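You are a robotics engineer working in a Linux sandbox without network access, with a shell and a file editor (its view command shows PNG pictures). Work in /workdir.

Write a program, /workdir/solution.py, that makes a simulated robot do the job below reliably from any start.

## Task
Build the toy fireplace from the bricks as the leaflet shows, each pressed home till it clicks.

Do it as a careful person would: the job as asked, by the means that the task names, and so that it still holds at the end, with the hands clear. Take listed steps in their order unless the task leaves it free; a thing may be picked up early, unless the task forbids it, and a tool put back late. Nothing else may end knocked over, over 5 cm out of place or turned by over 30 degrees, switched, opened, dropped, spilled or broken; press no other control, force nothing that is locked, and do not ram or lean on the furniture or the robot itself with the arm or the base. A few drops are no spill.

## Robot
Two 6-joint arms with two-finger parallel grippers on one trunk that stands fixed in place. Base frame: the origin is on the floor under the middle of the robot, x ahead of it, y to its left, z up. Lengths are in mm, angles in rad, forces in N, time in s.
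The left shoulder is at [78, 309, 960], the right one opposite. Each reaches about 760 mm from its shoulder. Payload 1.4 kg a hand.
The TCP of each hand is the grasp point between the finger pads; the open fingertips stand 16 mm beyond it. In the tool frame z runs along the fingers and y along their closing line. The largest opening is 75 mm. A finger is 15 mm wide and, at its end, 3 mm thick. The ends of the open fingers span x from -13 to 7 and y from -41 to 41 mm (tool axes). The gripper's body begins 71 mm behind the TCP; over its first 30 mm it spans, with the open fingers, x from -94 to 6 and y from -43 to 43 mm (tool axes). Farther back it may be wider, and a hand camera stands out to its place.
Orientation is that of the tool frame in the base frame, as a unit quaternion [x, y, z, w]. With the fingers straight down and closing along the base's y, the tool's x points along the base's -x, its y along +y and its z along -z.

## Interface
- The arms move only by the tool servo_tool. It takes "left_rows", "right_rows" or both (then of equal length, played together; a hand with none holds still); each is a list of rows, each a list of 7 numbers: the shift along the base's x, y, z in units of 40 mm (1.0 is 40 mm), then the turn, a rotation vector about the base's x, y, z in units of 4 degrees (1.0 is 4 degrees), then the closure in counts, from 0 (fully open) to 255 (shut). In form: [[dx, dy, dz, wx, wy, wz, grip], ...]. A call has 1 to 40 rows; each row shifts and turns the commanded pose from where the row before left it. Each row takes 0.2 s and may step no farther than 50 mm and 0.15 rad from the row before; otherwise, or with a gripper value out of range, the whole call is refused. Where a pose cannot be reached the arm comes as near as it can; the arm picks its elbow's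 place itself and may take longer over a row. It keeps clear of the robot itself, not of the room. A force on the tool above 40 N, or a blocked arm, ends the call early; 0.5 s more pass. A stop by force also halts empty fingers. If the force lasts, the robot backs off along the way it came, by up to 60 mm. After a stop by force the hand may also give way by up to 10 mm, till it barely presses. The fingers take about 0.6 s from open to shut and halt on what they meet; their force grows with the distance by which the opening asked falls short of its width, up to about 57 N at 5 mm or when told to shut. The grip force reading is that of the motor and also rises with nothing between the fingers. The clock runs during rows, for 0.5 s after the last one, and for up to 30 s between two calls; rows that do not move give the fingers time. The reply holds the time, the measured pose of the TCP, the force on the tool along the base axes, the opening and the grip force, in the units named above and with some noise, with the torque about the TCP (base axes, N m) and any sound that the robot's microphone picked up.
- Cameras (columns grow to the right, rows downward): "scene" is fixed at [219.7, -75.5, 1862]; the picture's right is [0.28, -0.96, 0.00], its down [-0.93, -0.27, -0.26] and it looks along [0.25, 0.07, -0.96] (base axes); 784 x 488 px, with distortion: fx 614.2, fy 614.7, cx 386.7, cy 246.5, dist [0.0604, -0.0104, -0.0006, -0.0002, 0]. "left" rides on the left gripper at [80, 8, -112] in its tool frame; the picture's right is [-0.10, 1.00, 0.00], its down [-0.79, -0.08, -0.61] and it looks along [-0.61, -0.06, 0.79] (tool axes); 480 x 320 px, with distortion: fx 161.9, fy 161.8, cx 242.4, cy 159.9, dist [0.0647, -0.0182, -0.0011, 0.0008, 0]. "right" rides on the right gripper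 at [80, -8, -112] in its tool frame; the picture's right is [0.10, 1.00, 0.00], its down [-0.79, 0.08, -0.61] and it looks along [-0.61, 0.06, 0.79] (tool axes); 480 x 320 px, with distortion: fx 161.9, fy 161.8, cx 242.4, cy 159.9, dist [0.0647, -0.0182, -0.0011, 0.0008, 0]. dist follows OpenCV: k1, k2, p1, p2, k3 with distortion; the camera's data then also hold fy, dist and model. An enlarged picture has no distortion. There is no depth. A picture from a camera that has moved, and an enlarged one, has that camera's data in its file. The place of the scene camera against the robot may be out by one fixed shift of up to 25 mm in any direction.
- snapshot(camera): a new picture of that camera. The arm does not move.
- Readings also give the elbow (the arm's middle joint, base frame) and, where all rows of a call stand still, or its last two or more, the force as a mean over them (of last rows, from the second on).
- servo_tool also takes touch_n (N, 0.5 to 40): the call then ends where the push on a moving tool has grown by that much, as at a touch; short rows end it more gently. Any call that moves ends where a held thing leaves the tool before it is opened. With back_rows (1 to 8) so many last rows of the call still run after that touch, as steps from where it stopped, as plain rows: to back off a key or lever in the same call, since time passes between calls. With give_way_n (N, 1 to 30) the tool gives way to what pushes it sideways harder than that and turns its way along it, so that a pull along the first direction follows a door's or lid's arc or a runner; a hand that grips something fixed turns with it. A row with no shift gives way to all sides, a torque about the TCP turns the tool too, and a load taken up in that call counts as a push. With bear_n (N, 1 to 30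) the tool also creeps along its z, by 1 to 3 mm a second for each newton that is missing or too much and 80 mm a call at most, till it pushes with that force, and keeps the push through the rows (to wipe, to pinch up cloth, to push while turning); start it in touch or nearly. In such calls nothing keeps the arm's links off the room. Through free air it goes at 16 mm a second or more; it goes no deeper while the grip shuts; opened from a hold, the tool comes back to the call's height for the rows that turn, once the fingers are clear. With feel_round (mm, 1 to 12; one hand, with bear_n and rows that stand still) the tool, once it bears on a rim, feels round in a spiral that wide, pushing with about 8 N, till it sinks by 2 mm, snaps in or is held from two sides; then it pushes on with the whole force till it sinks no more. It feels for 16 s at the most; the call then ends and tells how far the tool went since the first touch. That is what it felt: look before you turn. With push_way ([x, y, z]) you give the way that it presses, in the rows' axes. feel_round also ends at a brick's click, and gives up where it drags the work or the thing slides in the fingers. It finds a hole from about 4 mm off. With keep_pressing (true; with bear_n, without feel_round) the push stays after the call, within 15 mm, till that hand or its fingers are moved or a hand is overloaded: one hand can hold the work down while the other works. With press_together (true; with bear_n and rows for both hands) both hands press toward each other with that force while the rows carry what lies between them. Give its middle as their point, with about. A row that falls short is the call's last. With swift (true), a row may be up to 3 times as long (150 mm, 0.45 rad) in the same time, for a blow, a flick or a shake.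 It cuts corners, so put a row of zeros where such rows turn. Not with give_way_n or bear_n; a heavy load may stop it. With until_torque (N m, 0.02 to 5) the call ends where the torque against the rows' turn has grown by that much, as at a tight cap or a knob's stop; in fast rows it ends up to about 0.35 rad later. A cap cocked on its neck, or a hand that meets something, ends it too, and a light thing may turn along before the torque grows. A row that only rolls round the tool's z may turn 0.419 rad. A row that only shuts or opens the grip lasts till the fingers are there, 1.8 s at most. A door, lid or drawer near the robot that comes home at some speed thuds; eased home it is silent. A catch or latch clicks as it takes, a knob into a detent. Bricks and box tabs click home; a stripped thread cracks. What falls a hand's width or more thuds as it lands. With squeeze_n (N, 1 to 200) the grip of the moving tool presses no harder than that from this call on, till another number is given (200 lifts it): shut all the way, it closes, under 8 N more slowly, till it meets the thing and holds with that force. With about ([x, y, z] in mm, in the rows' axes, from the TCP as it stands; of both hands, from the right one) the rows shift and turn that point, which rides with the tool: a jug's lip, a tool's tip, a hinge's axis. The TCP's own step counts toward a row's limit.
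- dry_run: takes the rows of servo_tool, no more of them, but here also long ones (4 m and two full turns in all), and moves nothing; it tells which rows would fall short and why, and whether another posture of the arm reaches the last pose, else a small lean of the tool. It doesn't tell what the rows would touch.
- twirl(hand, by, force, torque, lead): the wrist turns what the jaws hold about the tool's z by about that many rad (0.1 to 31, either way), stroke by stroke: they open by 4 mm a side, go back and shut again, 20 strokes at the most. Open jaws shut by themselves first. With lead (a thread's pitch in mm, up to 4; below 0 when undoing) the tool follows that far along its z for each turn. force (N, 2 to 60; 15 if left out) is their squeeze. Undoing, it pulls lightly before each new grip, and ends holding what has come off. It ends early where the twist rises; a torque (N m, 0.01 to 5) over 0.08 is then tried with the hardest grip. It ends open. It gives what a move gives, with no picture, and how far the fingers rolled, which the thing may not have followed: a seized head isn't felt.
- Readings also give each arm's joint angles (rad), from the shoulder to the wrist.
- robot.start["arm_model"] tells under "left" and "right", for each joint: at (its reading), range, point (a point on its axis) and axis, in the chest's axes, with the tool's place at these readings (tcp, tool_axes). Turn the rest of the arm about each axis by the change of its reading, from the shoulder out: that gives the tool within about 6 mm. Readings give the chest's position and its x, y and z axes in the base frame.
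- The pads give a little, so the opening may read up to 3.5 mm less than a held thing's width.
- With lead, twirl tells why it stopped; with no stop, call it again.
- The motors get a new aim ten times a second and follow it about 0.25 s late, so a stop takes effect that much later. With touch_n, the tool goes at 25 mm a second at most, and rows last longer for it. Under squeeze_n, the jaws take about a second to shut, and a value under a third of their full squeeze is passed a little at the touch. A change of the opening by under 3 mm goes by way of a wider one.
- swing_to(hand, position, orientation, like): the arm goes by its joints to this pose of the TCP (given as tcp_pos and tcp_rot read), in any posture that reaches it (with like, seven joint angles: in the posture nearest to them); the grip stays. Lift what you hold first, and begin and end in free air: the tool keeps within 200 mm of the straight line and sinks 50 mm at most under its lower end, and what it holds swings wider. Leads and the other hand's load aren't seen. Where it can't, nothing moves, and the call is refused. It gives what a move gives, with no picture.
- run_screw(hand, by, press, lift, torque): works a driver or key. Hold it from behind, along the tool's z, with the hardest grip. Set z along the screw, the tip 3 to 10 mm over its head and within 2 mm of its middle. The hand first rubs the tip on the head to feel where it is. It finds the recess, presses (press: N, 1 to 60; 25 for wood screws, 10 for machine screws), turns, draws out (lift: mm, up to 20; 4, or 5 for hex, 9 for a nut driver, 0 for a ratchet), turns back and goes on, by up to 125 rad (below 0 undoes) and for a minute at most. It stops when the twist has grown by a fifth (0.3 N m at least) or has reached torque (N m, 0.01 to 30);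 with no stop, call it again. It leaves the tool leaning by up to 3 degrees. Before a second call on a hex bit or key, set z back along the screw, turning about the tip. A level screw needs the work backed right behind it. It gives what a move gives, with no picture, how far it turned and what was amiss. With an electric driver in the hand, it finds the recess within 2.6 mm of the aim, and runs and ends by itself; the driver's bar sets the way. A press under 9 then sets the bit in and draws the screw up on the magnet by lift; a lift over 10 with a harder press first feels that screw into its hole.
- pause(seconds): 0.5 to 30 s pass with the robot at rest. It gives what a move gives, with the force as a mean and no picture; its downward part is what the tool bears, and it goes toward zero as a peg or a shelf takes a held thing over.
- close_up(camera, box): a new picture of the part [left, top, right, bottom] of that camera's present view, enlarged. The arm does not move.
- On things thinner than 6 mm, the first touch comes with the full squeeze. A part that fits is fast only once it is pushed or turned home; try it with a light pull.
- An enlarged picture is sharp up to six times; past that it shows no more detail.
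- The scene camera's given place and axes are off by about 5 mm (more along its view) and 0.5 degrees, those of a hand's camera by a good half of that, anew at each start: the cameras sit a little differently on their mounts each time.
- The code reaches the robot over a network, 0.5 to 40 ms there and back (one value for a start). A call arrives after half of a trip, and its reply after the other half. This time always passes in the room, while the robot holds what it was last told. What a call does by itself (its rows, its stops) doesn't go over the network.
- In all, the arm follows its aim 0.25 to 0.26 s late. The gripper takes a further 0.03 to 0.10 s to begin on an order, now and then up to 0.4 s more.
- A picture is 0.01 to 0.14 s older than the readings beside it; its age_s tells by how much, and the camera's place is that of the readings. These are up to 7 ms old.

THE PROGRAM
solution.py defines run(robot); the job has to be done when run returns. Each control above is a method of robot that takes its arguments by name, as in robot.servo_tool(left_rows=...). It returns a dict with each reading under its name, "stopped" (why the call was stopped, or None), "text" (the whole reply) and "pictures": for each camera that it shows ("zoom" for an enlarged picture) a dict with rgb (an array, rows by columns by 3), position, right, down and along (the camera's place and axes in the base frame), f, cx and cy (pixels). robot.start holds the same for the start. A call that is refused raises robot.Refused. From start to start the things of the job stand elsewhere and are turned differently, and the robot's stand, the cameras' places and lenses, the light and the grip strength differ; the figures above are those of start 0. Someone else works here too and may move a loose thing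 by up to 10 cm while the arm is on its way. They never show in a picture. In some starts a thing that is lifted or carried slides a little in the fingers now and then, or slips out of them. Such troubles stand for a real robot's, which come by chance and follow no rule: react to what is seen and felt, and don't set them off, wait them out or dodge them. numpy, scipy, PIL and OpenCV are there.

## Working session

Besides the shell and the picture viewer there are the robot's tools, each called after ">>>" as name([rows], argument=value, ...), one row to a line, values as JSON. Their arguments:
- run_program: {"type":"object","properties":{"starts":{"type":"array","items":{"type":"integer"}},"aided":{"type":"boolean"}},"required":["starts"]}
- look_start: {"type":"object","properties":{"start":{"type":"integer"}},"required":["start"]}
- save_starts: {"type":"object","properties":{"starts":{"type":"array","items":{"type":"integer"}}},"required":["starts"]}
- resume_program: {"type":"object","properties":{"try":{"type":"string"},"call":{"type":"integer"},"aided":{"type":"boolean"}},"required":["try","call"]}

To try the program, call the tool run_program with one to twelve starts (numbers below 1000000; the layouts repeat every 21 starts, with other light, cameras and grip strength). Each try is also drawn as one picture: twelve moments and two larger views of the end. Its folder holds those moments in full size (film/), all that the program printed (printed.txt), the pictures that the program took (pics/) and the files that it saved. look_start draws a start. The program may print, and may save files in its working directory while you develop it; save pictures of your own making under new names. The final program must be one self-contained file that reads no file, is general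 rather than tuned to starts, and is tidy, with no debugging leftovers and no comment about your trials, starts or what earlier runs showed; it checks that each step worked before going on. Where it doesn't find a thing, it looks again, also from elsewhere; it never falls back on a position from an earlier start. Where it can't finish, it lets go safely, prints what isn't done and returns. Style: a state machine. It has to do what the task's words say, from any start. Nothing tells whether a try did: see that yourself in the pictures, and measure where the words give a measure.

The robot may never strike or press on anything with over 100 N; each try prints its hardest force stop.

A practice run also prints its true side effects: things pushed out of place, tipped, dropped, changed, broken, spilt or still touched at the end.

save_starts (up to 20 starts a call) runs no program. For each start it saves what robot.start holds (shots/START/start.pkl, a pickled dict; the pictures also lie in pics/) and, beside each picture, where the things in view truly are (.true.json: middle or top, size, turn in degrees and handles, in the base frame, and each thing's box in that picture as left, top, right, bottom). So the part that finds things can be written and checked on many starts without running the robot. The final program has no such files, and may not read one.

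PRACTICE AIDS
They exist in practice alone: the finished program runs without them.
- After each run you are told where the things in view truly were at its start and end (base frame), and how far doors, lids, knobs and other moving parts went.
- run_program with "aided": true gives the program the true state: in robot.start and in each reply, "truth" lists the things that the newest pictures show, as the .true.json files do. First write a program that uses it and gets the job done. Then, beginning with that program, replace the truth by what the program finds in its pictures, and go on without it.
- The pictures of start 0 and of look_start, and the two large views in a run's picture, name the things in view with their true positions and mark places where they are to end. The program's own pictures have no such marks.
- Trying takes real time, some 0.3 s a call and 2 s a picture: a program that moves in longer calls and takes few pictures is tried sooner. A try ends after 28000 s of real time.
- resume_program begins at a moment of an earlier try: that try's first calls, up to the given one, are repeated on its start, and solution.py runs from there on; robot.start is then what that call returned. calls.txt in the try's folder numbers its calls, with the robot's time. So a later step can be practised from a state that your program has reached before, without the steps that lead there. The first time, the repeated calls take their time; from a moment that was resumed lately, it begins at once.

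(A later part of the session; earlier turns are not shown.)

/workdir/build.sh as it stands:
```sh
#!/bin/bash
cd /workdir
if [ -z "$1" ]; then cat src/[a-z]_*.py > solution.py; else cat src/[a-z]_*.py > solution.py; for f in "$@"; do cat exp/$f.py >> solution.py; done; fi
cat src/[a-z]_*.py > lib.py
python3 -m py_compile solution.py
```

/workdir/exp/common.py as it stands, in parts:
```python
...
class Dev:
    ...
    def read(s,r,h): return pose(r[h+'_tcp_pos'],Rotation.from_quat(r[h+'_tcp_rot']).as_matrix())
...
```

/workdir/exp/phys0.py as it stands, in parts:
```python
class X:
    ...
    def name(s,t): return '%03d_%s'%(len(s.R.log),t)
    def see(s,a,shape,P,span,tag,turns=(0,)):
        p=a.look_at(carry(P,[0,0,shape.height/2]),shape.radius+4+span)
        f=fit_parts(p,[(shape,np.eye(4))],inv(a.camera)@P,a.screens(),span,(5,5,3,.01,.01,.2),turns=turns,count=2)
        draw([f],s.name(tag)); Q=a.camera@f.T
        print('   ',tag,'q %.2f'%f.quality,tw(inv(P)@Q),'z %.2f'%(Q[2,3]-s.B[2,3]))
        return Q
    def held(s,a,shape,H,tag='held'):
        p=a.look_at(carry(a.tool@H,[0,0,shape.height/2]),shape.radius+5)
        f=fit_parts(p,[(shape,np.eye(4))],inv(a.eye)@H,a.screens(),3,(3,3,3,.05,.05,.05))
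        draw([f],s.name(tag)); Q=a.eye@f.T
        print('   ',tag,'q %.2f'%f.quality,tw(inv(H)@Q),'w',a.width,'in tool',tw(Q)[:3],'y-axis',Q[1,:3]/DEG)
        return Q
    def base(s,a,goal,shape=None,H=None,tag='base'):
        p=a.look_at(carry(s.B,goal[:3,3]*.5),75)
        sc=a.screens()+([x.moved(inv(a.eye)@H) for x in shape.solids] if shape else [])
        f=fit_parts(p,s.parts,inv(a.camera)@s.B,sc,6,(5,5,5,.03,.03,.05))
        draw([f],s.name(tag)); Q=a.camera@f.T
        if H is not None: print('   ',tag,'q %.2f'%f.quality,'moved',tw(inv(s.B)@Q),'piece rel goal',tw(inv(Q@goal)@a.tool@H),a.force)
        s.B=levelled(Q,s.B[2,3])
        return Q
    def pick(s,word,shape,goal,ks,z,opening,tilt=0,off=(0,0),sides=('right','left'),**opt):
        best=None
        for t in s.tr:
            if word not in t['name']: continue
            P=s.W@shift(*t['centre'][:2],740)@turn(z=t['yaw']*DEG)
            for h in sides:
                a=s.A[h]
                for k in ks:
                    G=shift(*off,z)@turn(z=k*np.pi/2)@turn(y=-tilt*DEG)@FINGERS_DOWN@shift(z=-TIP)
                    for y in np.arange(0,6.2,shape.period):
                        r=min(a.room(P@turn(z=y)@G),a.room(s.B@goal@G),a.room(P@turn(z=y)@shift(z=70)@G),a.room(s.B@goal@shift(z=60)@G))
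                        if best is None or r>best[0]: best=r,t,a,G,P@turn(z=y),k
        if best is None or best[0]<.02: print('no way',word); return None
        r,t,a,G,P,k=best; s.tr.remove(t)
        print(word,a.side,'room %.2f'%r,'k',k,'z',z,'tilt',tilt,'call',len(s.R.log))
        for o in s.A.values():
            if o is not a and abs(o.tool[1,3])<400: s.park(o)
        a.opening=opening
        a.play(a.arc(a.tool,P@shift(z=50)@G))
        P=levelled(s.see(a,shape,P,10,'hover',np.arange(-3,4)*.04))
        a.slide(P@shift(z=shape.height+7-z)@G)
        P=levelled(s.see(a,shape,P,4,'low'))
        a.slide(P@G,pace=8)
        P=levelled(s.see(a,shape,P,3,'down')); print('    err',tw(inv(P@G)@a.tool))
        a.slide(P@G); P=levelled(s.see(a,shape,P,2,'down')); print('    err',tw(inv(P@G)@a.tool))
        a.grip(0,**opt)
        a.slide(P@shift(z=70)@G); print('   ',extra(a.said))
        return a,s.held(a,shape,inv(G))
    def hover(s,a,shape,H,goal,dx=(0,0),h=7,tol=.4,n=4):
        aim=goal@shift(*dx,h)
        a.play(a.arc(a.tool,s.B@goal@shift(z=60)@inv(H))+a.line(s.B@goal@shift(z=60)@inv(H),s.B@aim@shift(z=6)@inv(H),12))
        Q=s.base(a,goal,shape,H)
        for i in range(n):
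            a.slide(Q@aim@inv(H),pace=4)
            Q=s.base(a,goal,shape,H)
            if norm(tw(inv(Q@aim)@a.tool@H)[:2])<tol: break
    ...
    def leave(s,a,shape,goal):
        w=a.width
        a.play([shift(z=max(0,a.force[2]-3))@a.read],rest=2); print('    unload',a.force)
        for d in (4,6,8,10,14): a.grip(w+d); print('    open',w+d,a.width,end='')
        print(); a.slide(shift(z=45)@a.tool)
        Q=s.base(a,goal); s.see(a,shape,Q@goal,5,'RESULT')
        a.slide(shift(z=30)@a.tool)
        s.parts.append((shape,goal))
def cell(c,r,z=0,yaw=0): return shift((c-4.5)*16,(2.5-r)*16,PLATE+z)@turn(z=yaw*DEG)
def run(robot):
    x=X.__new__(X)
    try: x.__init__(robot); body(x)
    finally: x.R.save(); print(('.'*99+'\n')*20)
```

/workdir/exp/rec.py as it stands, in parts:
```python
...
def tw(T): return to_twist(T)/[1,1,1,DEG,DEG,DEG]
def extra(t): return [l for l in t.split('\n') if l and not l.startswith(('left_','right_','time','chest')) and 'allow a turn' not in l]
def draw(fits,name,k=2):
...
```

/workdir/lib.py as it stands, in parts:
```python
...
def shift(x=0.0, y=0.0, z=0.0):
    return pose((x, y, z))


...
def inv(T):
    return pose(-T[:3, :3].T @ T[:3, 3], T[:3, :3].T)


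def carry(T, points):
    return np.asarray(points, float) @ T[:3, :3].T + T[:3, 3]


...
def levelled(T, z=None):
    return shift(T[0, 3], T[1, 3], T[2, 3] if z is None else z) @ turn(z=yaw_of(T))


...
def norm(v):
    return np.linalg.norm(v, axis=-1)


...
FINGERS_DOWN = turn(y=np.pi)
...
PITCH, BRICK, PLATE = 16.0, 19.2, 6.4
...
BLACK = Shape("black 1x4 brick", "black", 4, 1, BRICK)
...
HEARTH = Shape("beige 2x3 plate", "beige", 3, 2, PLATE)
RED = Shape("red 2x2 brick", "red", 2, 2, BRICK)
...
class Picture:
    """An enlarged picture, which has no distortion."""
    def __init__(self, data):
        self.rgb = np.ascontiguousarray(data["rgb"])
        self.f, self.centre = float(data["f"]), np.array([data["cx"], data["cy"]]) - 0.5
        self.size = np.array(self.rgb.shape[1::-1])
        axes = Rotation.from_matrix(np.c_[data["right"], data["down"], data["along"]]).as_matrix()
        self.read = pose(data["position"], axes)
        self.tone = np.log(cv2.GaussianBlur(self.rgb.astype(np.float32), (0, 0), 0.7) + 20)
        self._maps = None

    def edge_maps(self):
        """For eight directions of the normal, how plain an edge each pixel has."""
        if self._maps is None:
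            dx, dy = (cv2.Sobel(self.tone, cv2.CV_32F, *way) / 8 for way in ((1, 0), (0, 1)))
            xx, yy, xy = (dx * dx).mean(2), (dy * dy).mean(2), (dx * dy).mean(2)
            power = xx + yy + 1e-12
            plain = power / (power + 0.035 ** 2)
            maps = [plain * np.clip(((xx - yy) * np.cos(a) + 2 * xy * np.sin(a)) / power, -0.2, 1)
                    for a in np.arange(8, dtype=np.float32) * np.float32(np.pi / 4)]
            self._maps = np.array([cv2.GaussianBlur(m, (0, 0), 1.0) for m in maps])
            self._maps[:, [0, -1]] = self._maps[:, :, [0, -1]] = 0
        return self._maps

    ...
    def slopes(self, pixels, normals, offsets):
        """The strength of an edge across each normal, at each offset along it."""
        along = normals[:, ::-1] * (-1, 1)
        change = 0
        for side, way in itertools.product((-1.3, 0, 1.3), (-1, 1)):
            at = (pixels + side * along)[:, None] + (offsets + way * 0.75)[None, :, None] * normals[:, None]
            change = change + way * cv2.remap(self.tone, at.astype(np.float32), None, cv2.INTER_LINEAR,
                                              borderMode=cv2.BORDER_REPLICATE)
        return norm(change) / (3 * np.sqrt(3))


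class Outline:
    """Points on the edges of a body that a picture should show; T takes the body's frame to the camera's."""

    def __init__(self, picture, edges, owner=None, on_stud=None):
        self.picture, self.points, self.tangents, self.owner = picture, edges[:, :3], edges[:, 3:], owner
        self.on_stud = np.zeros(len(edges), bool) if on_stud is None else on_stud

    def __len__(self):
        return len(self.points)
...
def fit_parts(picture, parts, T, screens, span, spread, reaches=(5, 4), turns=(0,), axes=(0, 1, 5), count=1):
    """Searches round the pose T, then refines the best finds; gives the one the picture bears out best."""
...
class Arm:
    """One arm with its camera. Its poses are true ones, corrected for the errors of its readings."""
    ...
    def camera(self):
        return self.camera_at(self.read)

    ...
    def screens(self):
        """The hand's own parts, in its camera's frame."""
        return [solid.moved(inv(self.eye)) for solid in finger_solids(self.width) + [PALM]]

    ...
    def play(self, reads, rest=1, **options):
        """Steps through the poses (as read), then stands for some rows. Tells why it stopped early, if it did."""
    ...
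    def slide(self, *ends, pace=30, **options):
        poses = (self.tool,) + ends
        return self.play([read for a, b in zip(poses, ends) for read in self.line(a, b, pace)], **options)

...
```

```bash
cd /workdir && grep -v -e ' low q' -e ' down q' -e '\.\.\.\.' runs/008_start4/printed.txt | sed -e 's/moved \[[^]]*\]//' -e 's/  */ /g' -e 's/None \[\]//' -e 's/piece rel goal//' | cut -c1-200
```

```text
12 [394.2 9.63 742.03 0. 0. 176.08] [0.53 0.59 0.46 0.08 0.08 0.14]
red right room 0.09 k 3 z 8 tilt 0 call 34
 hover q 0.89 [ 1.51 0.51 1.8 0.03 -0.26 0.45] z 1.80
 err [ 0.32 0.2 0.54 0.02 -0.09 -0.27]
 err [-0.19 -0.1 0.92 0.2 -0.1 0.01]
 []
 held q 0.85 [ 0.12 0.03 0.58 0.07 -0.29 0.15] w 30.3 in tool [ 0.03 0.12 23.42] y-axis [57.29 -0.15 -0.29]
 base q 0.86  [ 0.95 -1.89 16.58 -0. 0.31 -0.11] [-0.3 -0.2 1. ]
 base q 0.85  [ 0.41 -0.19 6.21 0.05 0.26 -0.11] [-0.4 -0.3 1.5]
 base q 0.85  [-0.29 0.22 6.74 0.17 0.01 0.29] [-2.9 -1.5 0.2]
 down 5 went [ 0.32 0.3 -3.32] [ 0.11 0.06 -0. ] F [-3.5 -1.9 3.2] 
 down 5 went [-0.3 -0.4 -0.9] [0. 0. 0.] F [-3.2 -2.2 8.2] 
 held q 0.82 [-0.21 0.65 0.88 0.3 0.38 -0.23] w 30.3 in tool [ 0.68 -0.1 22.53] y-axis [57.3 0.08 0.09]
 base q 0.85  [-0.55 1.06 4.53 0.39 0.48 0.08] [-3.2 -2.2 8.2]
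 down 5 went [-0.52 0.71 -0.99] [0.14 0.18 0.04] F [ 0. 0. 13.3] 
 down 5 went [ 0. -0.6 -0.8] [-0.24 0.08 -0. ] F [-2.6 -1.1 18.6] 
 held q 0.81 [-0.01 -0.03 -0.02 -0.02 0.04 0.01] w 30.3 in tool [ 0.65 -0.11 22.55] y-axis [57.3 0.07 0.13]
 base q 0.85  [-0.56 1.05 4.5 0.47 0.47 0.09] [-2.6 -1.1 18.6]
 down 5 went [-0.75 -0.04 -1.17] [-0.03 0.2 0.02] F [ 0.2 2.2 24.7] 
 down 5 went [-0.9 -1. -1.5] [-0.16 0.16 -0. ] F [ 0.3 3.2 29.1] 
 held q 0.81 [ 0. 0.01 0.05 -0.05 -0.02 -0. ] w 30.3 in tool [ 0.66 -0.11 22.5 ] y-axis [57.3 0.07 0.11]
 base q 0.59  [ 1.64 -0.43 -0.47 0.13 -0.79 0.21] [ 0.3 3.2 29.1]
 down 5 went [-1.68 -0.85 -4.56] [-0.29 0.34 0.03] F [-3.8 0.7 29.7] 
 down 5 went [-0.2 -0.4 -1. ] [-0.16 0. -0. ] F [-4.5 -0.2 34. ] 
 held q 0.80 [ 0.05 0.02 0.05 -0.04 -0.14 0.07] w 30.3 in tool [ 0.68 -0.06 22.45] y-axis [57.3 -0. -0.02]
 base q 0.37  [ 0.76 -1.82 -6.37 2.54 -0.84 0.65] [-4.5 -0.2 34. ]
 unload [-4.5 -3. 7.9]
 open 34.3 34.7 open 36.3 36.6 open 38.3 38.4 open 40.3 40.1 open 44.3 44.6
 RESULT q 0.63 [-0.69 1.51 4.53 -0.98 0.04 -0.41] z 11.44
black left room 0.49 k 2 z 8 tilt 0 call 77
 hover q 0.01 [-9.55 -8.59 -0.01 -0. 0. 3.1 ] z -0.01
 err [-0.7 -3.57 -0.21 0.02 0.04 1.47]
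 err [ 2.65 0.91 0.91 -0.1 -0.05 1.37]
 []
 held q 0.04 [ 2.46 -0.52 -0.04 0.04 0.12 -0.09] w 0.1 in tool [ 2.46 0.52 24.04] y-axis [ 0.09 -57.3 0.04]
 base q 0.81  [-3.4 -1.49 13.02 0.54 0.38 -0.01] [0.1 0.1 1.5]
 base q 0.82  [-0.22 0.02 6.03 -0.01 0.01 0.28] [0.8 0.8 0.2]
 down 5 went [-1.8 -0.56 -4.73] [ 0.04 0.06 -0.06] F [-2.4 2.5 -0.1] 
 down 5 went [ 0.2 0. -4. ] [0. 0. 0.] F [-1.8 1.4 4.1] 
 held q 0.42 [ 0.47 -0.38 -0.15 -1.27 0.26 -0.2 ] w 0.1 in tool [ 2.93 0.9 24.2 ] y-axis [ 0.3 -57.28 -1.22]
 base q 0.82  [ 1.74 0.1 -2.16 -1.38 0.15 0.05] [-1.8 1.4 4.1]
 down 5 went [-0.32 0.52 -0.77] [0.04 0.03 0.05] F [-3. 1.1 9.7] 
 down 5 went [-0.5 0. -0.7] [ 0.12 0.23 -0. ] F [ 0.8 0.2 16. ] 
 held q 0.44 [-0.33 -0. -0.7 -0.01 0.21 -0.05] w 0.1 in tool [ 2.6 0.92 24.9 ] y-axis [ 0.36 -57.28 -1.23]
 base q 0.82  [ 1.41 0.07 -2.91 -1.39 0.27 0. ] [ 0.8 0.2 16. ]
 down 5 went [-0.93 -0.04 -0.89] [ 0.06 0.22 -0.13] F [-2.5 1.5 21.6] 
 down 5 went [-1.6 0.7 -1.5] [0.01 0.46 0.11] F [-0.1 1.7 26.9] 
 held q 0.44 [-0.16 0.01 0.45 -0.04 0.68 -0.05] w 0.1 in tool [ 2.44 0.9 24.45] y-axis [ 0.42 -57.28 -1.27]
 base q 0.82  [ 1.31 0.17 -2.52 -1.22 0.56 -0.06] [-0.1 1.7 26.9]
 down 5 went [-1.67 0.74 -2.83] [0.19 0.45 0.05] F [-1.1 2.6 29.6] 
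 down 5 went [-1. 0.6 -2.5] [ 0.12 0.46 -0.01] F [-0.2 2.8 34.5] 
 held q 0.43 [ 0.09 -0.02 0.24 0.06 0.11 0.06] w 0.1 in tool [ 2.53 0.92 24.21] y-axis [ 0.37 -57.28 -1.21]
 base q 0.40  [-1.04 2.65 -8.22 -2.72 -0.05 0.31] [-0.2 2.8 34.5]
 unload [ 7.2 -2.9 3.8]
 open 4.1 3.9 open 6.1 6.0 open 8.1 8.0 open 10.1 10.0 open 14.1 14.1
 RESULT q 0.34 [ 4.95 0.43 1.37 -0.1 -0.06 -0.13] z 9.33
red right room 0.58 k 2 z 8 tilt 0 call 119
 hover q 0.88 [-0.71 -0.7 -0.79 0.31 0.01 0.35] z -0.79
 err [-0.44 -1.06 -0.52 0.01 -0.22 -0.41]
 err [ 0.3 -0.72 0.92 0.02 -0.2 -0.05]
 []
 held q 0.84 [-0.39 0.01 0.81 0.23 -0.24 -0.19] w 30.7 in tool [-0.39 -0.01 23.19] y-axis [ 0.19 -57.29 0.23]
 base q 0.45  [ 0.84 0.13 14.67 0.45 0.21 -0.63] [ 0.1 -1. 1.2]
 base q 0.47  [ 1.85 0.29 6.61 0.15 0.06 -0.1 ] [-1.9 -1. 1. ]
 base q 0.48  [ 2.34 -0.22 6.35 -0.12 -0.08 0.34] [1.2 1.5 0.2]
 base q 0.48  [ 1.66 -0.92 6.82 -0.19 0.02 0.31] [-1. -1.3 0.4]
 base q 0.46  [ 2.9 0.92 5.74 0.04 -0.22 -0.01] [ 2.5 2.3 -1.1]
 down 5 went [ 0.72 0.66 -2.82] [ 0.15 -0.21 -0.05] F [0.7 1.8 2.1] 
 down 5 went [-0.5 -0.3 -1. ] [0. 0.11 0. ] F [2.8 2.7 9.9] 
 held q 0.82 [ 0.75 0.09 1.18 -0.01 0.09 0.11] w 30.7 in tool [ 0.36 -0.09 22. ] y-axis [ 0.08 -57.3 0.22]
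 base q 0.46  [ 2.65 0.18 4.79 -0.17 0.05 0.04] [2.8 2.7 9.9]
 down 5 went [-0.47 -0.2 -1.19] [ 0.05 0.35 -0.02] F [-1.2 -1.4 18.9] 
 down 5 went [-1.6 0.6 -0.8] [-0.12 0.11 0.11] F [ 1.8 0.5 24.1] 
 held q 0.82 [-0.02 -0.01 -0.04 -0.03 -0. 0.04] w 30.7 in tool [ 0.34 -0.08 22.04] y-axis [ 0.04 -57.3 0.19]
 base q 0.47  [ 2.61 0.11 4.9 -0.4 -0.44 -0.1 ] [ 1.8 0.5 24.1]
 down 5 went [-1.87 -1.44 -2.74] [-0.35 0.47 -0.01] F [-0.8 -2.2 29. ] 
 down 5 went [-1.1 -1.2 -2.8] [-0.23 0.23 -0. ] F [ 1.7 0.9 32.4] 
 held q 0.82 [-0. 0.02 0.03 0.06 0.08 -0.02] w 30.7 in tool [ 0.34 -0.1 22.01] y-axis [ 0.06 -57.3 0.25]
 base q 0.47  [13.58 -0.96 -0.87 1.54 -0.37 -0.81] [ 1.7 0.9 32.4]
 unload [ 1.6 1.7 -1.8]
 open 34.7 34.6 open 36.7 36.4 open 38.7 38.3 open 40.7 40.6 open 44.7 44.6
 RESULT q 0.87 [ 3.75 3.24 5.09 -0.19 0.67 -0.25] z 11.99
beige right room 0.46 k 2 z 7 tilt 0 call 163
 hover q 0.85 [ 1.46 -0.08 -0.2 -0.15 -0.02 0.33] z -0.20
 err [ 2.13 0.03 -0.55 -0.06 0.01 -0.01]
 err [ 0.61 0.38 0.96 -0.1 0.02 -0.04]
 []
 held q 0.74 [-0.68 -0. 0.81 0.09 0.37 -0.02] w 30.5 in tool [-8.68 0. 22.19] y-axis [ 0.02 -57.3 0.09]
 base q 0.49  [-2.03 1.36 13.91 0.13 -0.15 0.36] [0.4 0.1 0.9]
 base q 0.50  [-0.8 0.06 6.39 0.26 -0.14 -0.02] [1.6 0.9 0.4]
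 base q 0.50  [-0.44 -0.99 6. -0.1 -0.27 -0. ] [ 5.7 6.7 -2.3]
 base q 0.50  [-0.18 -0.74 6.37 -0.34 -0.02 0.06] [ 1.4 2.6 -1. ]
 base q 0.50  [-0.21 -0.26 7.46 0.03 0.08 -0.01] [ 2.1 3.3 -1.1]
 down 5 went [-0.14 0.57 -2.79] [ 0.28 -0.05 -0.02] F [-0.4 -0.3 0.4] 
 down 5 went [ 0.2 0.2 -2.8] [ 0.08 -0.08 0.08] F [-1.8 -2.3 4.1] 
 held q 0.84 [ 0.59 -0.05 0.76 -0.44 -0.26 0.17] w 30.5 in tool [-8.09 0.06 21.44] y-axis [ -0.15 -57.29 -0.35]
 base q 0.51  [-0.05 -0. 3.21 -0.14 0.03 0.07] [-1.8 -2.3 4.1]
 down 5 went [-0.2 -0.11 -1.29] [ 0.05 0.17 -0.04] F [-2.4 -2.7 10.6] 
 down 5 went [-0.6 0.2 -3.5] [-0.08 -0.08 -0. ] F [ 1. 3.2 14.2] None ['heard: click']
 held q 0.81 [-0.08 0.02 -0.05 0.01 0.14 -0.04] w 30.5 in tool [-8.16 0.04 21.49] y-axis [ -0.12 -57.29 -0.34]
 base q 0.51  [-0.13 0.02 -0.14 -0.01 0.2 0.02] [ 1. 3.2 14.2]
 unload [ 5.4 5.7 -1. ]
 open 34.5 34.4 open 36.5 36.3 open 38.5 38.5 open 40.5 40.5 open 44.5 44.8
 RESULT q 0.89 [ 0.22 0.11 0.62 -0.13 -0.06 0.09] z 7.82
```

```bash
cd /workdir
cat > dev.py <<'E'
import sys; sys.path.insert(0,'/workdir')
from lib import *
import lib
import pickle,time,types,json,glob,os
exec(open('/workdir/exp/rec.py').read())
def load(run):
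    st,L=pickle.load(open(f'/workdir/runs/{run}/log.pkl','rb'))
    fs=sorted([f for f in glob.glob(f'/workdir/runs/{run}/pics/*.png') if not os.path.basename(f).startswith('000')],key=lambda f:int(os.path.basename(f).split('_')[0]))
    i=0
    for n,k,r in L:
        for c,p in (r.get('pictures') or {}).items():
            p['file']=fs[i] if i<len(fs) else None; i+=1
    if i!=len(fs): print('pictures',i,'files',len(fs))
    return st,L
def getpic(r):
    p=list(r['pictures'].values())[0]
    return Picture(dict(p,rgb=cv2.imread(p['file'])[:,:,::-1]))
E
cat > sub.py <<'E'
def sub(f,a,b,n=1):
    f='/workdir/'+f; s=open(f).read(); assert s.count(a)>=1,(f,a); assert n==0 or s.count(a)==n,(f,a,s.count(a)); open(f,'w').write(s.replace(a,b))
def between(f,a,b,new):
    f='/workdir/'+f; s=open(f).read(); i=s.index(a); j=s.index(b,i+1) if b else len(s); open(f,'w').write(s[:i]+new+s[j:])
E
cat > tmp/t3.py <<'E'
import sys; sys.path.insert(0,'/workdir')
from dev import *
for run in ('007_start4','008_start4'):
  st,L=load(run)
  a=Arm(types.SimpleNamespace(start=st),'right'); a.eye[:3,3]=(74.8,-6.06,-105.6); a.width=30.6
  for f in sorted(glob.glob(f'runs/{run}/*held.jpg')):
    i=int(os.path.basename(f)[:3])-1
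    if L[i][1]['camera']!='right': continue
    pic=getpic(L[i][2]); sh=HEARTH if i>163 else RED
    H=shift(-8 if i>163 else 0,0,22)@inv(FINGERS_DOWN)
    F=fit_parts(pic,[(sh,np.eye(4))],inv(a.eye)@H,a.screens(),3,(3,3,3,.05,.05,.05))
    print(i,'%.2f'%norm(carry(F.T,[0,0,0])),'%.2f'%F.quality,end=' | ')
  print()
E
python3 tmp/t3.py
python3 - <<'E'
from sub import *
between('src/c_vision.py','        along = normals[:, ::-1] * (-1, 1)\n        change = 0','class Outline','''        along = normals[:, ::-1] * (-1, 1)
        change = level = 0
        for side, way in itertools.product((-1.3, 0, 1.3), (-1, 1)):
            at = (pixels + side * along)[:, None] + (offsets + way * 0.75)[None, :, None] * normals[:, None]
            value = cv2.remap(self.soft, at.astype(np.float32), None, cv2.INTER_LINEAR, borderMode=cv2.BORDER_REPLICATE)
            change, level = change + way * value / 3, level + value / 6
        return norm(change / level.mean(1, keepdims=True)) / np.sqrt(3)


''')
sub('src/c_vision.py','self.tone = np.log(cv2.GaussianBlur(self.rgb.astype(np.float32), (0, 0), 0.7) + 20)','self.soft = cv2.GaussianBlur(self.rgb.astype(np.float32), (0, 0), 0.7) + 20')
sub('src/c_vision.py','cv2.Sobel(self.tone,','cv2.Sobel(np.log(self.soft),')
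E
./build.sh; python3 tmp/t3.py
python3 - <<'E'
from dev import *
st,L=load('008_start4')
for f in sorted(glob.glob('runs/008_start4/*held.jpg'))[:2]:
    p=getpic(L[int(os.path.basename(f)[:3])-1][2]); r=p.rgb.astype(int)
    col=r[:,235:245].mean(1); k=np.flatnonzero(col[:,0]>1.4*col[:,1])[0]; print(col[k-6:k+6].T.round())
E
```

```text
43 146.30 0.86 | 54 145.19 0.83 | 58 145.25 0.83 | 62 145.23 0.83 | 66 145.49 0.82 | 129 147.54 0.84 | 142 146.70 0.80 | 146 146.81 0.80 | 150 146.86 0.81 | 154 146.89 0.81 | 
44 149.68 0.85 | 53 148.60 0.82 | 57 148.61 0.81 | 61 148.59 0.81 | 65 148.53 0.81 | 130 149.70 0.84 | 143 148.31 0.82 | 147 148.37 0.82 | 151 148.35 0.82 | 173 153.19 0.74 | 186 152.27 0.84 | 190 152.37 0.81 | 
43 146.06 0.87 | 54 145.44 0.84 | 58 145.49 0.84 | 62 145.51 0.84 | 66 145.57 0.82 | 129 147.30 0.84 | 142 146.81 0.80 | 146 146.91 0.80 | 150 146.85 0.80 | 154 146.86 0.80 | 
44 149.42 0.86 | 53 148.87 0.82 | 57 148.88 0.82 | 61 148.88 0.81 | 65 148.89 0.81 | 130 149.43 0.84 | 143 148.56 0.82 | 147 148.60 0.83 | 151 148.59 0.82 | 173 153.09 0.74 | 186 152.57 0.84 | 190 152.61 0.81 | 
[[142. 142. 141. 142. 151. 154. 122. 122. 133. 134. 135. 135.]
 [158. 157. 157. 157. 159. 139.  74.  49.  49.  47.  47.  47.]
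 [153. 152. 151. 151. 153. 133.  69.  44.  44.  42.  42.  42.]]
[[ 5.  5.  5.  6. 11. 35. 75. 90. 92. 92. 92. 93.]
 [32. 32. 31. 29. 25. 30. 46. 46. 42. 42. 42. 42.]
 [ 8.  8.  8.  7.  2.  6. 22. 20. 17. 16. 17. 17.]]
```

```bash
cd /workdir && python3 - <<'E'
from sub import *
sub('exp/phys0.py',"for d in (4,6,8,10,14)","for d in (6,10)")
sub('exp/phys0.py',"        s.parts.append((shape,goal))","        if s.ok: s.parts.append((shape,goal))")
sub('exp/phys0.py',"        a.slide(P@shift(z=shape.height+7-z)@G)","        if s.q<.5: return None\n        a.slide(P@shift(z=shape.height+7-z)@G)")
sub('exp/phys0.py',"draw([f],s.name(tag)); Q=a.camera@f.T\n        print","draw([f],s.name(tag)); Q=a.camera@f.T; s.q=f.quality\n        print")
sub('exp/phys0.py',"        s.B=levelled(Q,s.B[2,3])","        if a.force[2]<8: s.B=levelled(Q,s.B[2,3])")
sub('exp/phys0.py',"""print(('.'*99+'\\n')*20)""","""print(' '*1900+'.')""")
E
cat > exp/phys1.py <<'E'
def body(x):
    for word,shape,goal,ks,z,op,dx in (('red',RED,cell(1.5,1.5),(0,1,2,3),8,46,(1,1)),('red',RED,cell(7.5,1.5),(0,1,2,3),8,46,(0,-2)),('black',BLACK,cell(4.5,5),(0,2),8,30,(0,0)),('beige',HEARTH,cell(4.5,2,0,90),(0,2),8,40,(-1,1)),('red',RED,cell(7.5,1.5,BRICK),(0,1,2,3),8,46,(-1,0))):
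        g=x.pick(word,shape,goal,ks,z,op,off=(8,0) if shape is HEARTH else (0,0))
        if not g: continue
        a,H=g
        x.hover(a,shape,H,goal,dx,h=6,n=2,tol=.6)
        r0=a.read; t0=x.R.log[-2][2]['time_s']
        st=a.play([],rest=2,bear_n=22,feel_round=3,push_way=[0,0,-1]); x.ok='heard: click' in a.said
        print('    FEEL',x.R.log[-1][2]['time_s']-t0,a.read[:3,3]-r0[:3,3],tw(a.read@inv(r0))[3:],a.force,st,extra(a.said))
        H=x.held(a,shape,H); x.base(a,goal,shape,H)
        x.leave(a,shape,goal)
E
./build.sh rec phys0 phys1; cat > show.sh <<'E'
grep -h -v -e ' low q' -e ' down q' -e ' err ' "$@" | sed -e 's/  */ /g' -e 's/None \[\]//' -e 's/piece rel goal//' -e 's/\[ /[/g' | cut -c1-420
E
chmod +x show.sh
```

```text
(no output)
```

>>> run_program(starts=[8], aided=true)

```text
start 8: the program ran to its end; ended at 222 s after 141 calls; force stops 0; side effects: none; picture: runs/009_start8/film.png
truly, at the start (base frame, mm): green base plate middle [391.0, -15.0, 745.0], turned -90.0 degrees; black one-by-four brick middle [363.0, 436.0, 752.0], turned 23.0 degrees; black one-by-four brick middle [397.0, -333.0, 752.0], turned 27.0 degrees; orange two-by-two sloped brick middle [295.0, -110.0, 752.0], turned -78.0 degrees; beige two-by-three building plate middle [485.0, 27.0, 745.0], turned 25.0 degrees; beige two-by-three building plate middle [486.0, -153.0, 745.0], turned -83.0 degrees; red two-by-two brick middle [348.0, 254.0, 752.0], turned 29.0 degrees; red two-by-two brick middle [519.0, 261.0, 752.0], turned 8.0 degrees; red two-by-two brick middle [565.0, 341.0, 752.0], turned 68.0 degrees; red two-by-two brick middle [234.0, -114.0, 752.0], turned 107.0 degrees; white two-by-six arch brick middle [360.0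, -251.0, 752.0], turned 152.0 degrees; white one-by-two brick middle [507.0, -387.0, 752.0], turned -102.0 degrees; white one-by-two brick middle [499.0, 130.0, 752.0], turned 159.0 degrees; brown two-by-four building plate middle [412.0, 136.0, 745.0], turned -68.0 degrees; brown two-by-four building plate middle [249.0, 159.0, 745.0], turned -48.0 degrees; grey two-by-two sloped brick middle [244.0, -294.0, 752.0], turned -84.0 degrees
truly, at the end (base frame, mm): green base plate middle [391.0, -16.0, 745.0], turned -90.0 degrees; black one-by-four brick middle [363.0, 436.0, 752.0], turned 23.0 degrees; black one-by-four brick middle [351.0, -16.0, 758.0], turned 90.0 degrees; orange two-by-two sloped brick middle [295.0, -110.0, 752.0], turned -78.0 degrees; beige two-by-three building plate middle [485.0, 27.0, 745.0], turned 25.0 degrees; beige two-by-three building plate middle [401.0, -15.0, 756.0], turned -180.0 degrees; red two-by-two brick middle [409.0, 29.0, 762.0], turned -90.0 degrees; red two-by-two brick middle [519.0, 261.0, 752.0], turned 8.0 degrees; red two-by-two brick middle [565.0, 341.0, 752.0], turned 68.0 degrees; red two-by-two brick middle [405.0, -65.0, 762.0], turned -179.0 degrees; white two-by-six arch brick middle [360.0, -251.0, 752.0], turned 152.0 degrees; white one-by-two brick middle [507.0, -387.0, 752.0], turned -102.0 degrees; white one-by-two brick middle [499.0, 130.0, 752.0], turned 159.0 degrees; brown two-by-four building plate middle [412.0, 136.0, 745.0], turned -68.0 degrees; brown two-by-four building plate middle [249.0, 159.0, 745.0], turned -48.0 degrees; grey two-by-two sloped brick middle [244.0, -294.0, 752.0], turned -84.0 degrees
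al [-1.37  1.26  6.78  0.06 -0.17 -0.29] [-0.2  0.4  0. ]
    FEEL 17.80000000000001 [ 0.99 -2.11 -5.61] [ 0.21  1.13 -0.94] [-4.4 -3.7 11.1] None ['the right tool went since the first touch: [0.1, -0.5, -0.3]']
    held q 0.87 [-0.07 -0.    0.63 -0.49 -1.12  0.24] w 30.2 in tool [ 7.91 -0.03 22.38] y-axis [ 0.2  57.29  0.48]
    base q 0.68 moved [ 1.44  0.56 -1.83 -0.39 -0.3  -0.22] piece rel goal [-1.38  1.01  4.11  0.05 -0.08 -0.73] [-4.4 -3.7 11.1]
    unload [-3.8 -3.6  1.8]
    open 36.2 36.4    open 40.2 40.2
    RESULT q 0.91 [ 1.3   0.62  4.07  0.01 -0.1  -0.21] z 11.05
no way red
                                                                                                                                                                                                                                                                                                                                                                                                                                                                                                                                                                                                                                                                                                                                                                                                                                                                                                                                                                                                                                                                                                                                                                                                                                                                                                                                                                                                                                                                                                                                                                                                                                                                                                                                                                                                                                                                          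                                                                                                  .
```

```bash
cd /workdir; ./show.sh runs/009_start8/printed.txt
```

```text
12 [378.36 -16.87 738.72 0. 0. -89.7 ] [0.52 0.55 0.43 0.11 0.07 0.14]
red left room 0.52 k 0 z 8 tilt 0 call 34
 hover q 0.87 [1.23 0.07 -1.63 0.35 -0.09 -1.09] z -1.63
 []
 held q 0.85 [0.66 0.04 0.47 0.42 0.13 0.43] w 30.7 in tool [-0.66 0.04 23.53] y-axis [0.43 57.29 -0.42]
 base q 0.90 moved [0.3 -1.27 -0.21 -0.28 0.05 -0.06]  [-0.95 2.98 13.11 0.47 -0.02 -0.03] [0.2 -0.5 1.6]
 base q 0.90 moved [1.25 -1.25 -0.33 -0.31 0.08 -0.19]  [-0.45 2.13 5.18 0.05 0.27 0.02] [-2.2 2.4 1.4]
 base q 0.89 moved [0.18 0.01 -0.01 -0.34 0.09 0.01]  [2.23 2.09 5.68 0.21 0.13 -0.04] [-2.8 4. -0.2]
 FEEL 17.39999999999999 [0.36 0.33 -3.47] [0.39 0.56 -0.65] [-2.3 2.9 9.7] None ['the left tool went since the first touch: [0.6, -0.1, -0.1]']
 held q 0.80 [-0.24 0.05 0.38 -0.03 -0.04 -0.06] w 30.7 in tool [-0.42 0.09 23.15] y-axis [0.38 57.29 -0.38]
 base q 0.89 moved [-1.22 0.36 -1.32 -0.43 0.09 0.09]  [2.03 1.75 4.18 -0.31 0.52 -0.8 ] [-2.3 2.9 9.7]
 unload [0.9 -1.3 0.8]
 open 36.7 36.5 open 40.7 40.5
 RESULT q 0.86 [3.07 2.09 4.08 -0.23 0.34 -0.11] z 10.89
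red right room 0.59 k 2 z 8 tilt 0 call 61
 hover q 0.87 [-0.07 -2.27 0.45 -0.01 0. 0.1 ] z 0.45
 []
 held q 0.87 [0.17 -0.08 0.86 -0.02 0.04 -0.28] w 30.7 in tool [0.17 0.08 23.14] y-axis [0.28 -57.3 -0.02]
 base q 0.78 moved [-0.45 0.41 0.49 -0.2 -0.09 -0.02]  [-0.44 -1.67 12.31 0.47 0.12 0.01] [0. 0.1 2.2]
 base q 0.80 moved [0.77 0.31 0.33 -0.24 -0.12 -0.11]  [-0.7 -1.35 6.14 0.06 -0.16 0.02] [-4. -2.2 0.5]
 base q 0.81 moved [0. -0.05 0.33 -0.24 -0.11 0.02]  [-0.7 -1.3 6.15 0.07 -0.17 -0. ] [-3. -1.4 0.5]
 FEEL 17.5 [-0.66 -1.68 -3.7 ] [-0.13 0.03 -0.03] [1.6 4.3 10.8] None ['the right tool went since the first touch: [0.4, -0.1, 0.0]']
 held q 0.81 [0.49 0.15 0.81 0.11 -0.04 0.15] w 30.7 in tool [0.66 -0.07 22.33] y-axis [0.13 -57.3 0.09]
 base q 0.80 moved [1.16 0.8 -1.01 -0.16 -0.01 -0.13]  [0.31 -2.2 4.46 0.25 -0.32 0.35] [1.6 4.3 10.8]
 unload [0. -0.1 0.2]
 open 36.7 36.6 open 40.7 40.6
 RESULT q 0.84 [1.05 -1.93 4.42 0.28 0.34 0.46] z 11.50
black right room 0.61 k 2 z 8 tilt 0 call 89
 hover q 0.87 [2.78 -0.49 0.89 0.52 0.02 -0.7 ] z 0.89
 []
 held q 0.80 [-0.51 -0.32 1.43 -0.44 -0. 0.29] w 14.7 in tool [-0.51 0.32 22.57] y-axis [-0.29 -57.29 -0.44]
 base q 0.68 moved [-0.23 -0.02 0.5 -0.21 -0.02 0.09]  [0.49 -1.38 13.78 0.08 0.04 -0.34] [-0.8 0.3 0.9]
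 base q 0.68 moved [0.1 0.52 0.49 -0.21 0.02 -0.06]  [-0.69 0.13 6.45 0.08 0.06 0.22] [-0.1 -0.7 1.4]
 base q 0.68 moved [-0.04 0.03 0.46 -0.17 0.05 0. ]  [-0.64 0.09 6.51 0.03 0.02 0.22] [-1.4 0. 0.6]
 FEEL 6.800000000000011 [0.04 -1.27 -7.29] [-0.11 1.03 -0.34] [2.7 3.3 4.3] stopped in row 2 (right hand): it sank and bears again, or is held from two sides; the commanded pose is now the measured one ['the right tool went since the first touch: [0.2, -0.6, -2.8]', 'heard: click', 'stopped in row 2 (right hand): it sank and bears again, or is held from two sides; the commanded pose is now the measured one']
 held q 0.78 [0.26 0.34 0.46 0.42 -0.03 0.02] w 14.7 in tool [-0.25 -0.02 22.11] y-axis [-0.31 -57.29 -0.02]
 base q 0.67 moved [1. 0.11 0.32 -0.14 -0.05 -0.21]  [-0.1 0. 0.15 -0.54 -0.06 0.13] [2.7 3.3 4.3]
 unload [-2. -2.3 2.2]
 open 20.7 20.3 open 24.7 24.5
 RESULT q 0.85 [-0.04 0.27 0.03 -0.26 -0.07 0.02] z 7.52
beige right room 0.45 k 0 z 8 tilt 0 call 116
 hover q 0.85 [-0.54 2.28 0.23 -0.18 0.23 -0.15] z 0.23
 []
 held q 0.77 [0.17 -0.03 0.99 0. -0.32 -0.04] w 30.3 in tool [7.83 -0.03 23.01] y-axis [-0.04 57.3 -0. ]
 base q 0.67 moved [-1.35 0.05 0.2 -0.4 -0.02 0.23]  [-0.35 -0.25 14.3 0.03 -0.52 -0.01] [0.4 0.4 0.7]
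 base q 0.68 moved [0.82 0.47 0.1 -0.42 0.01 -0.07]  [-1.37 1.26 6.78 0.06 -0.17 -0.29] [-0.2 0.4 0. ]
 FEEL 17.80000000000001 [0.99 -2.11 -5.61] [0.21 1.13 -0.94] [-4.4 -3.7 11.1] None ['the right tool went since the first touch: [0.1, -0.5, -0.3]']
 held q 0.87 [-0.07 -0. 0.63 -0.49 -1.12 0.24] w 30.2 in tool [7.91 -0.03 22.38] y-axis [0.2 57.29 0.48]
 base q 0.68 moved [1.44 0.56 -1.83 -0.39 -0.3 -0.22]  [-1.38 1.01 4.11 0.05 -0.08 -0.73] [-4.4 -3.7 11.1]
 unload [-3.8 -3.6 1.8]
 open 36.2 36.4 open 40.2 40.2
 RESULT q 0.91 [1.3 0.62 4.07 0.01 -0.1 -0.21] z 11.05
no way red
 .
```

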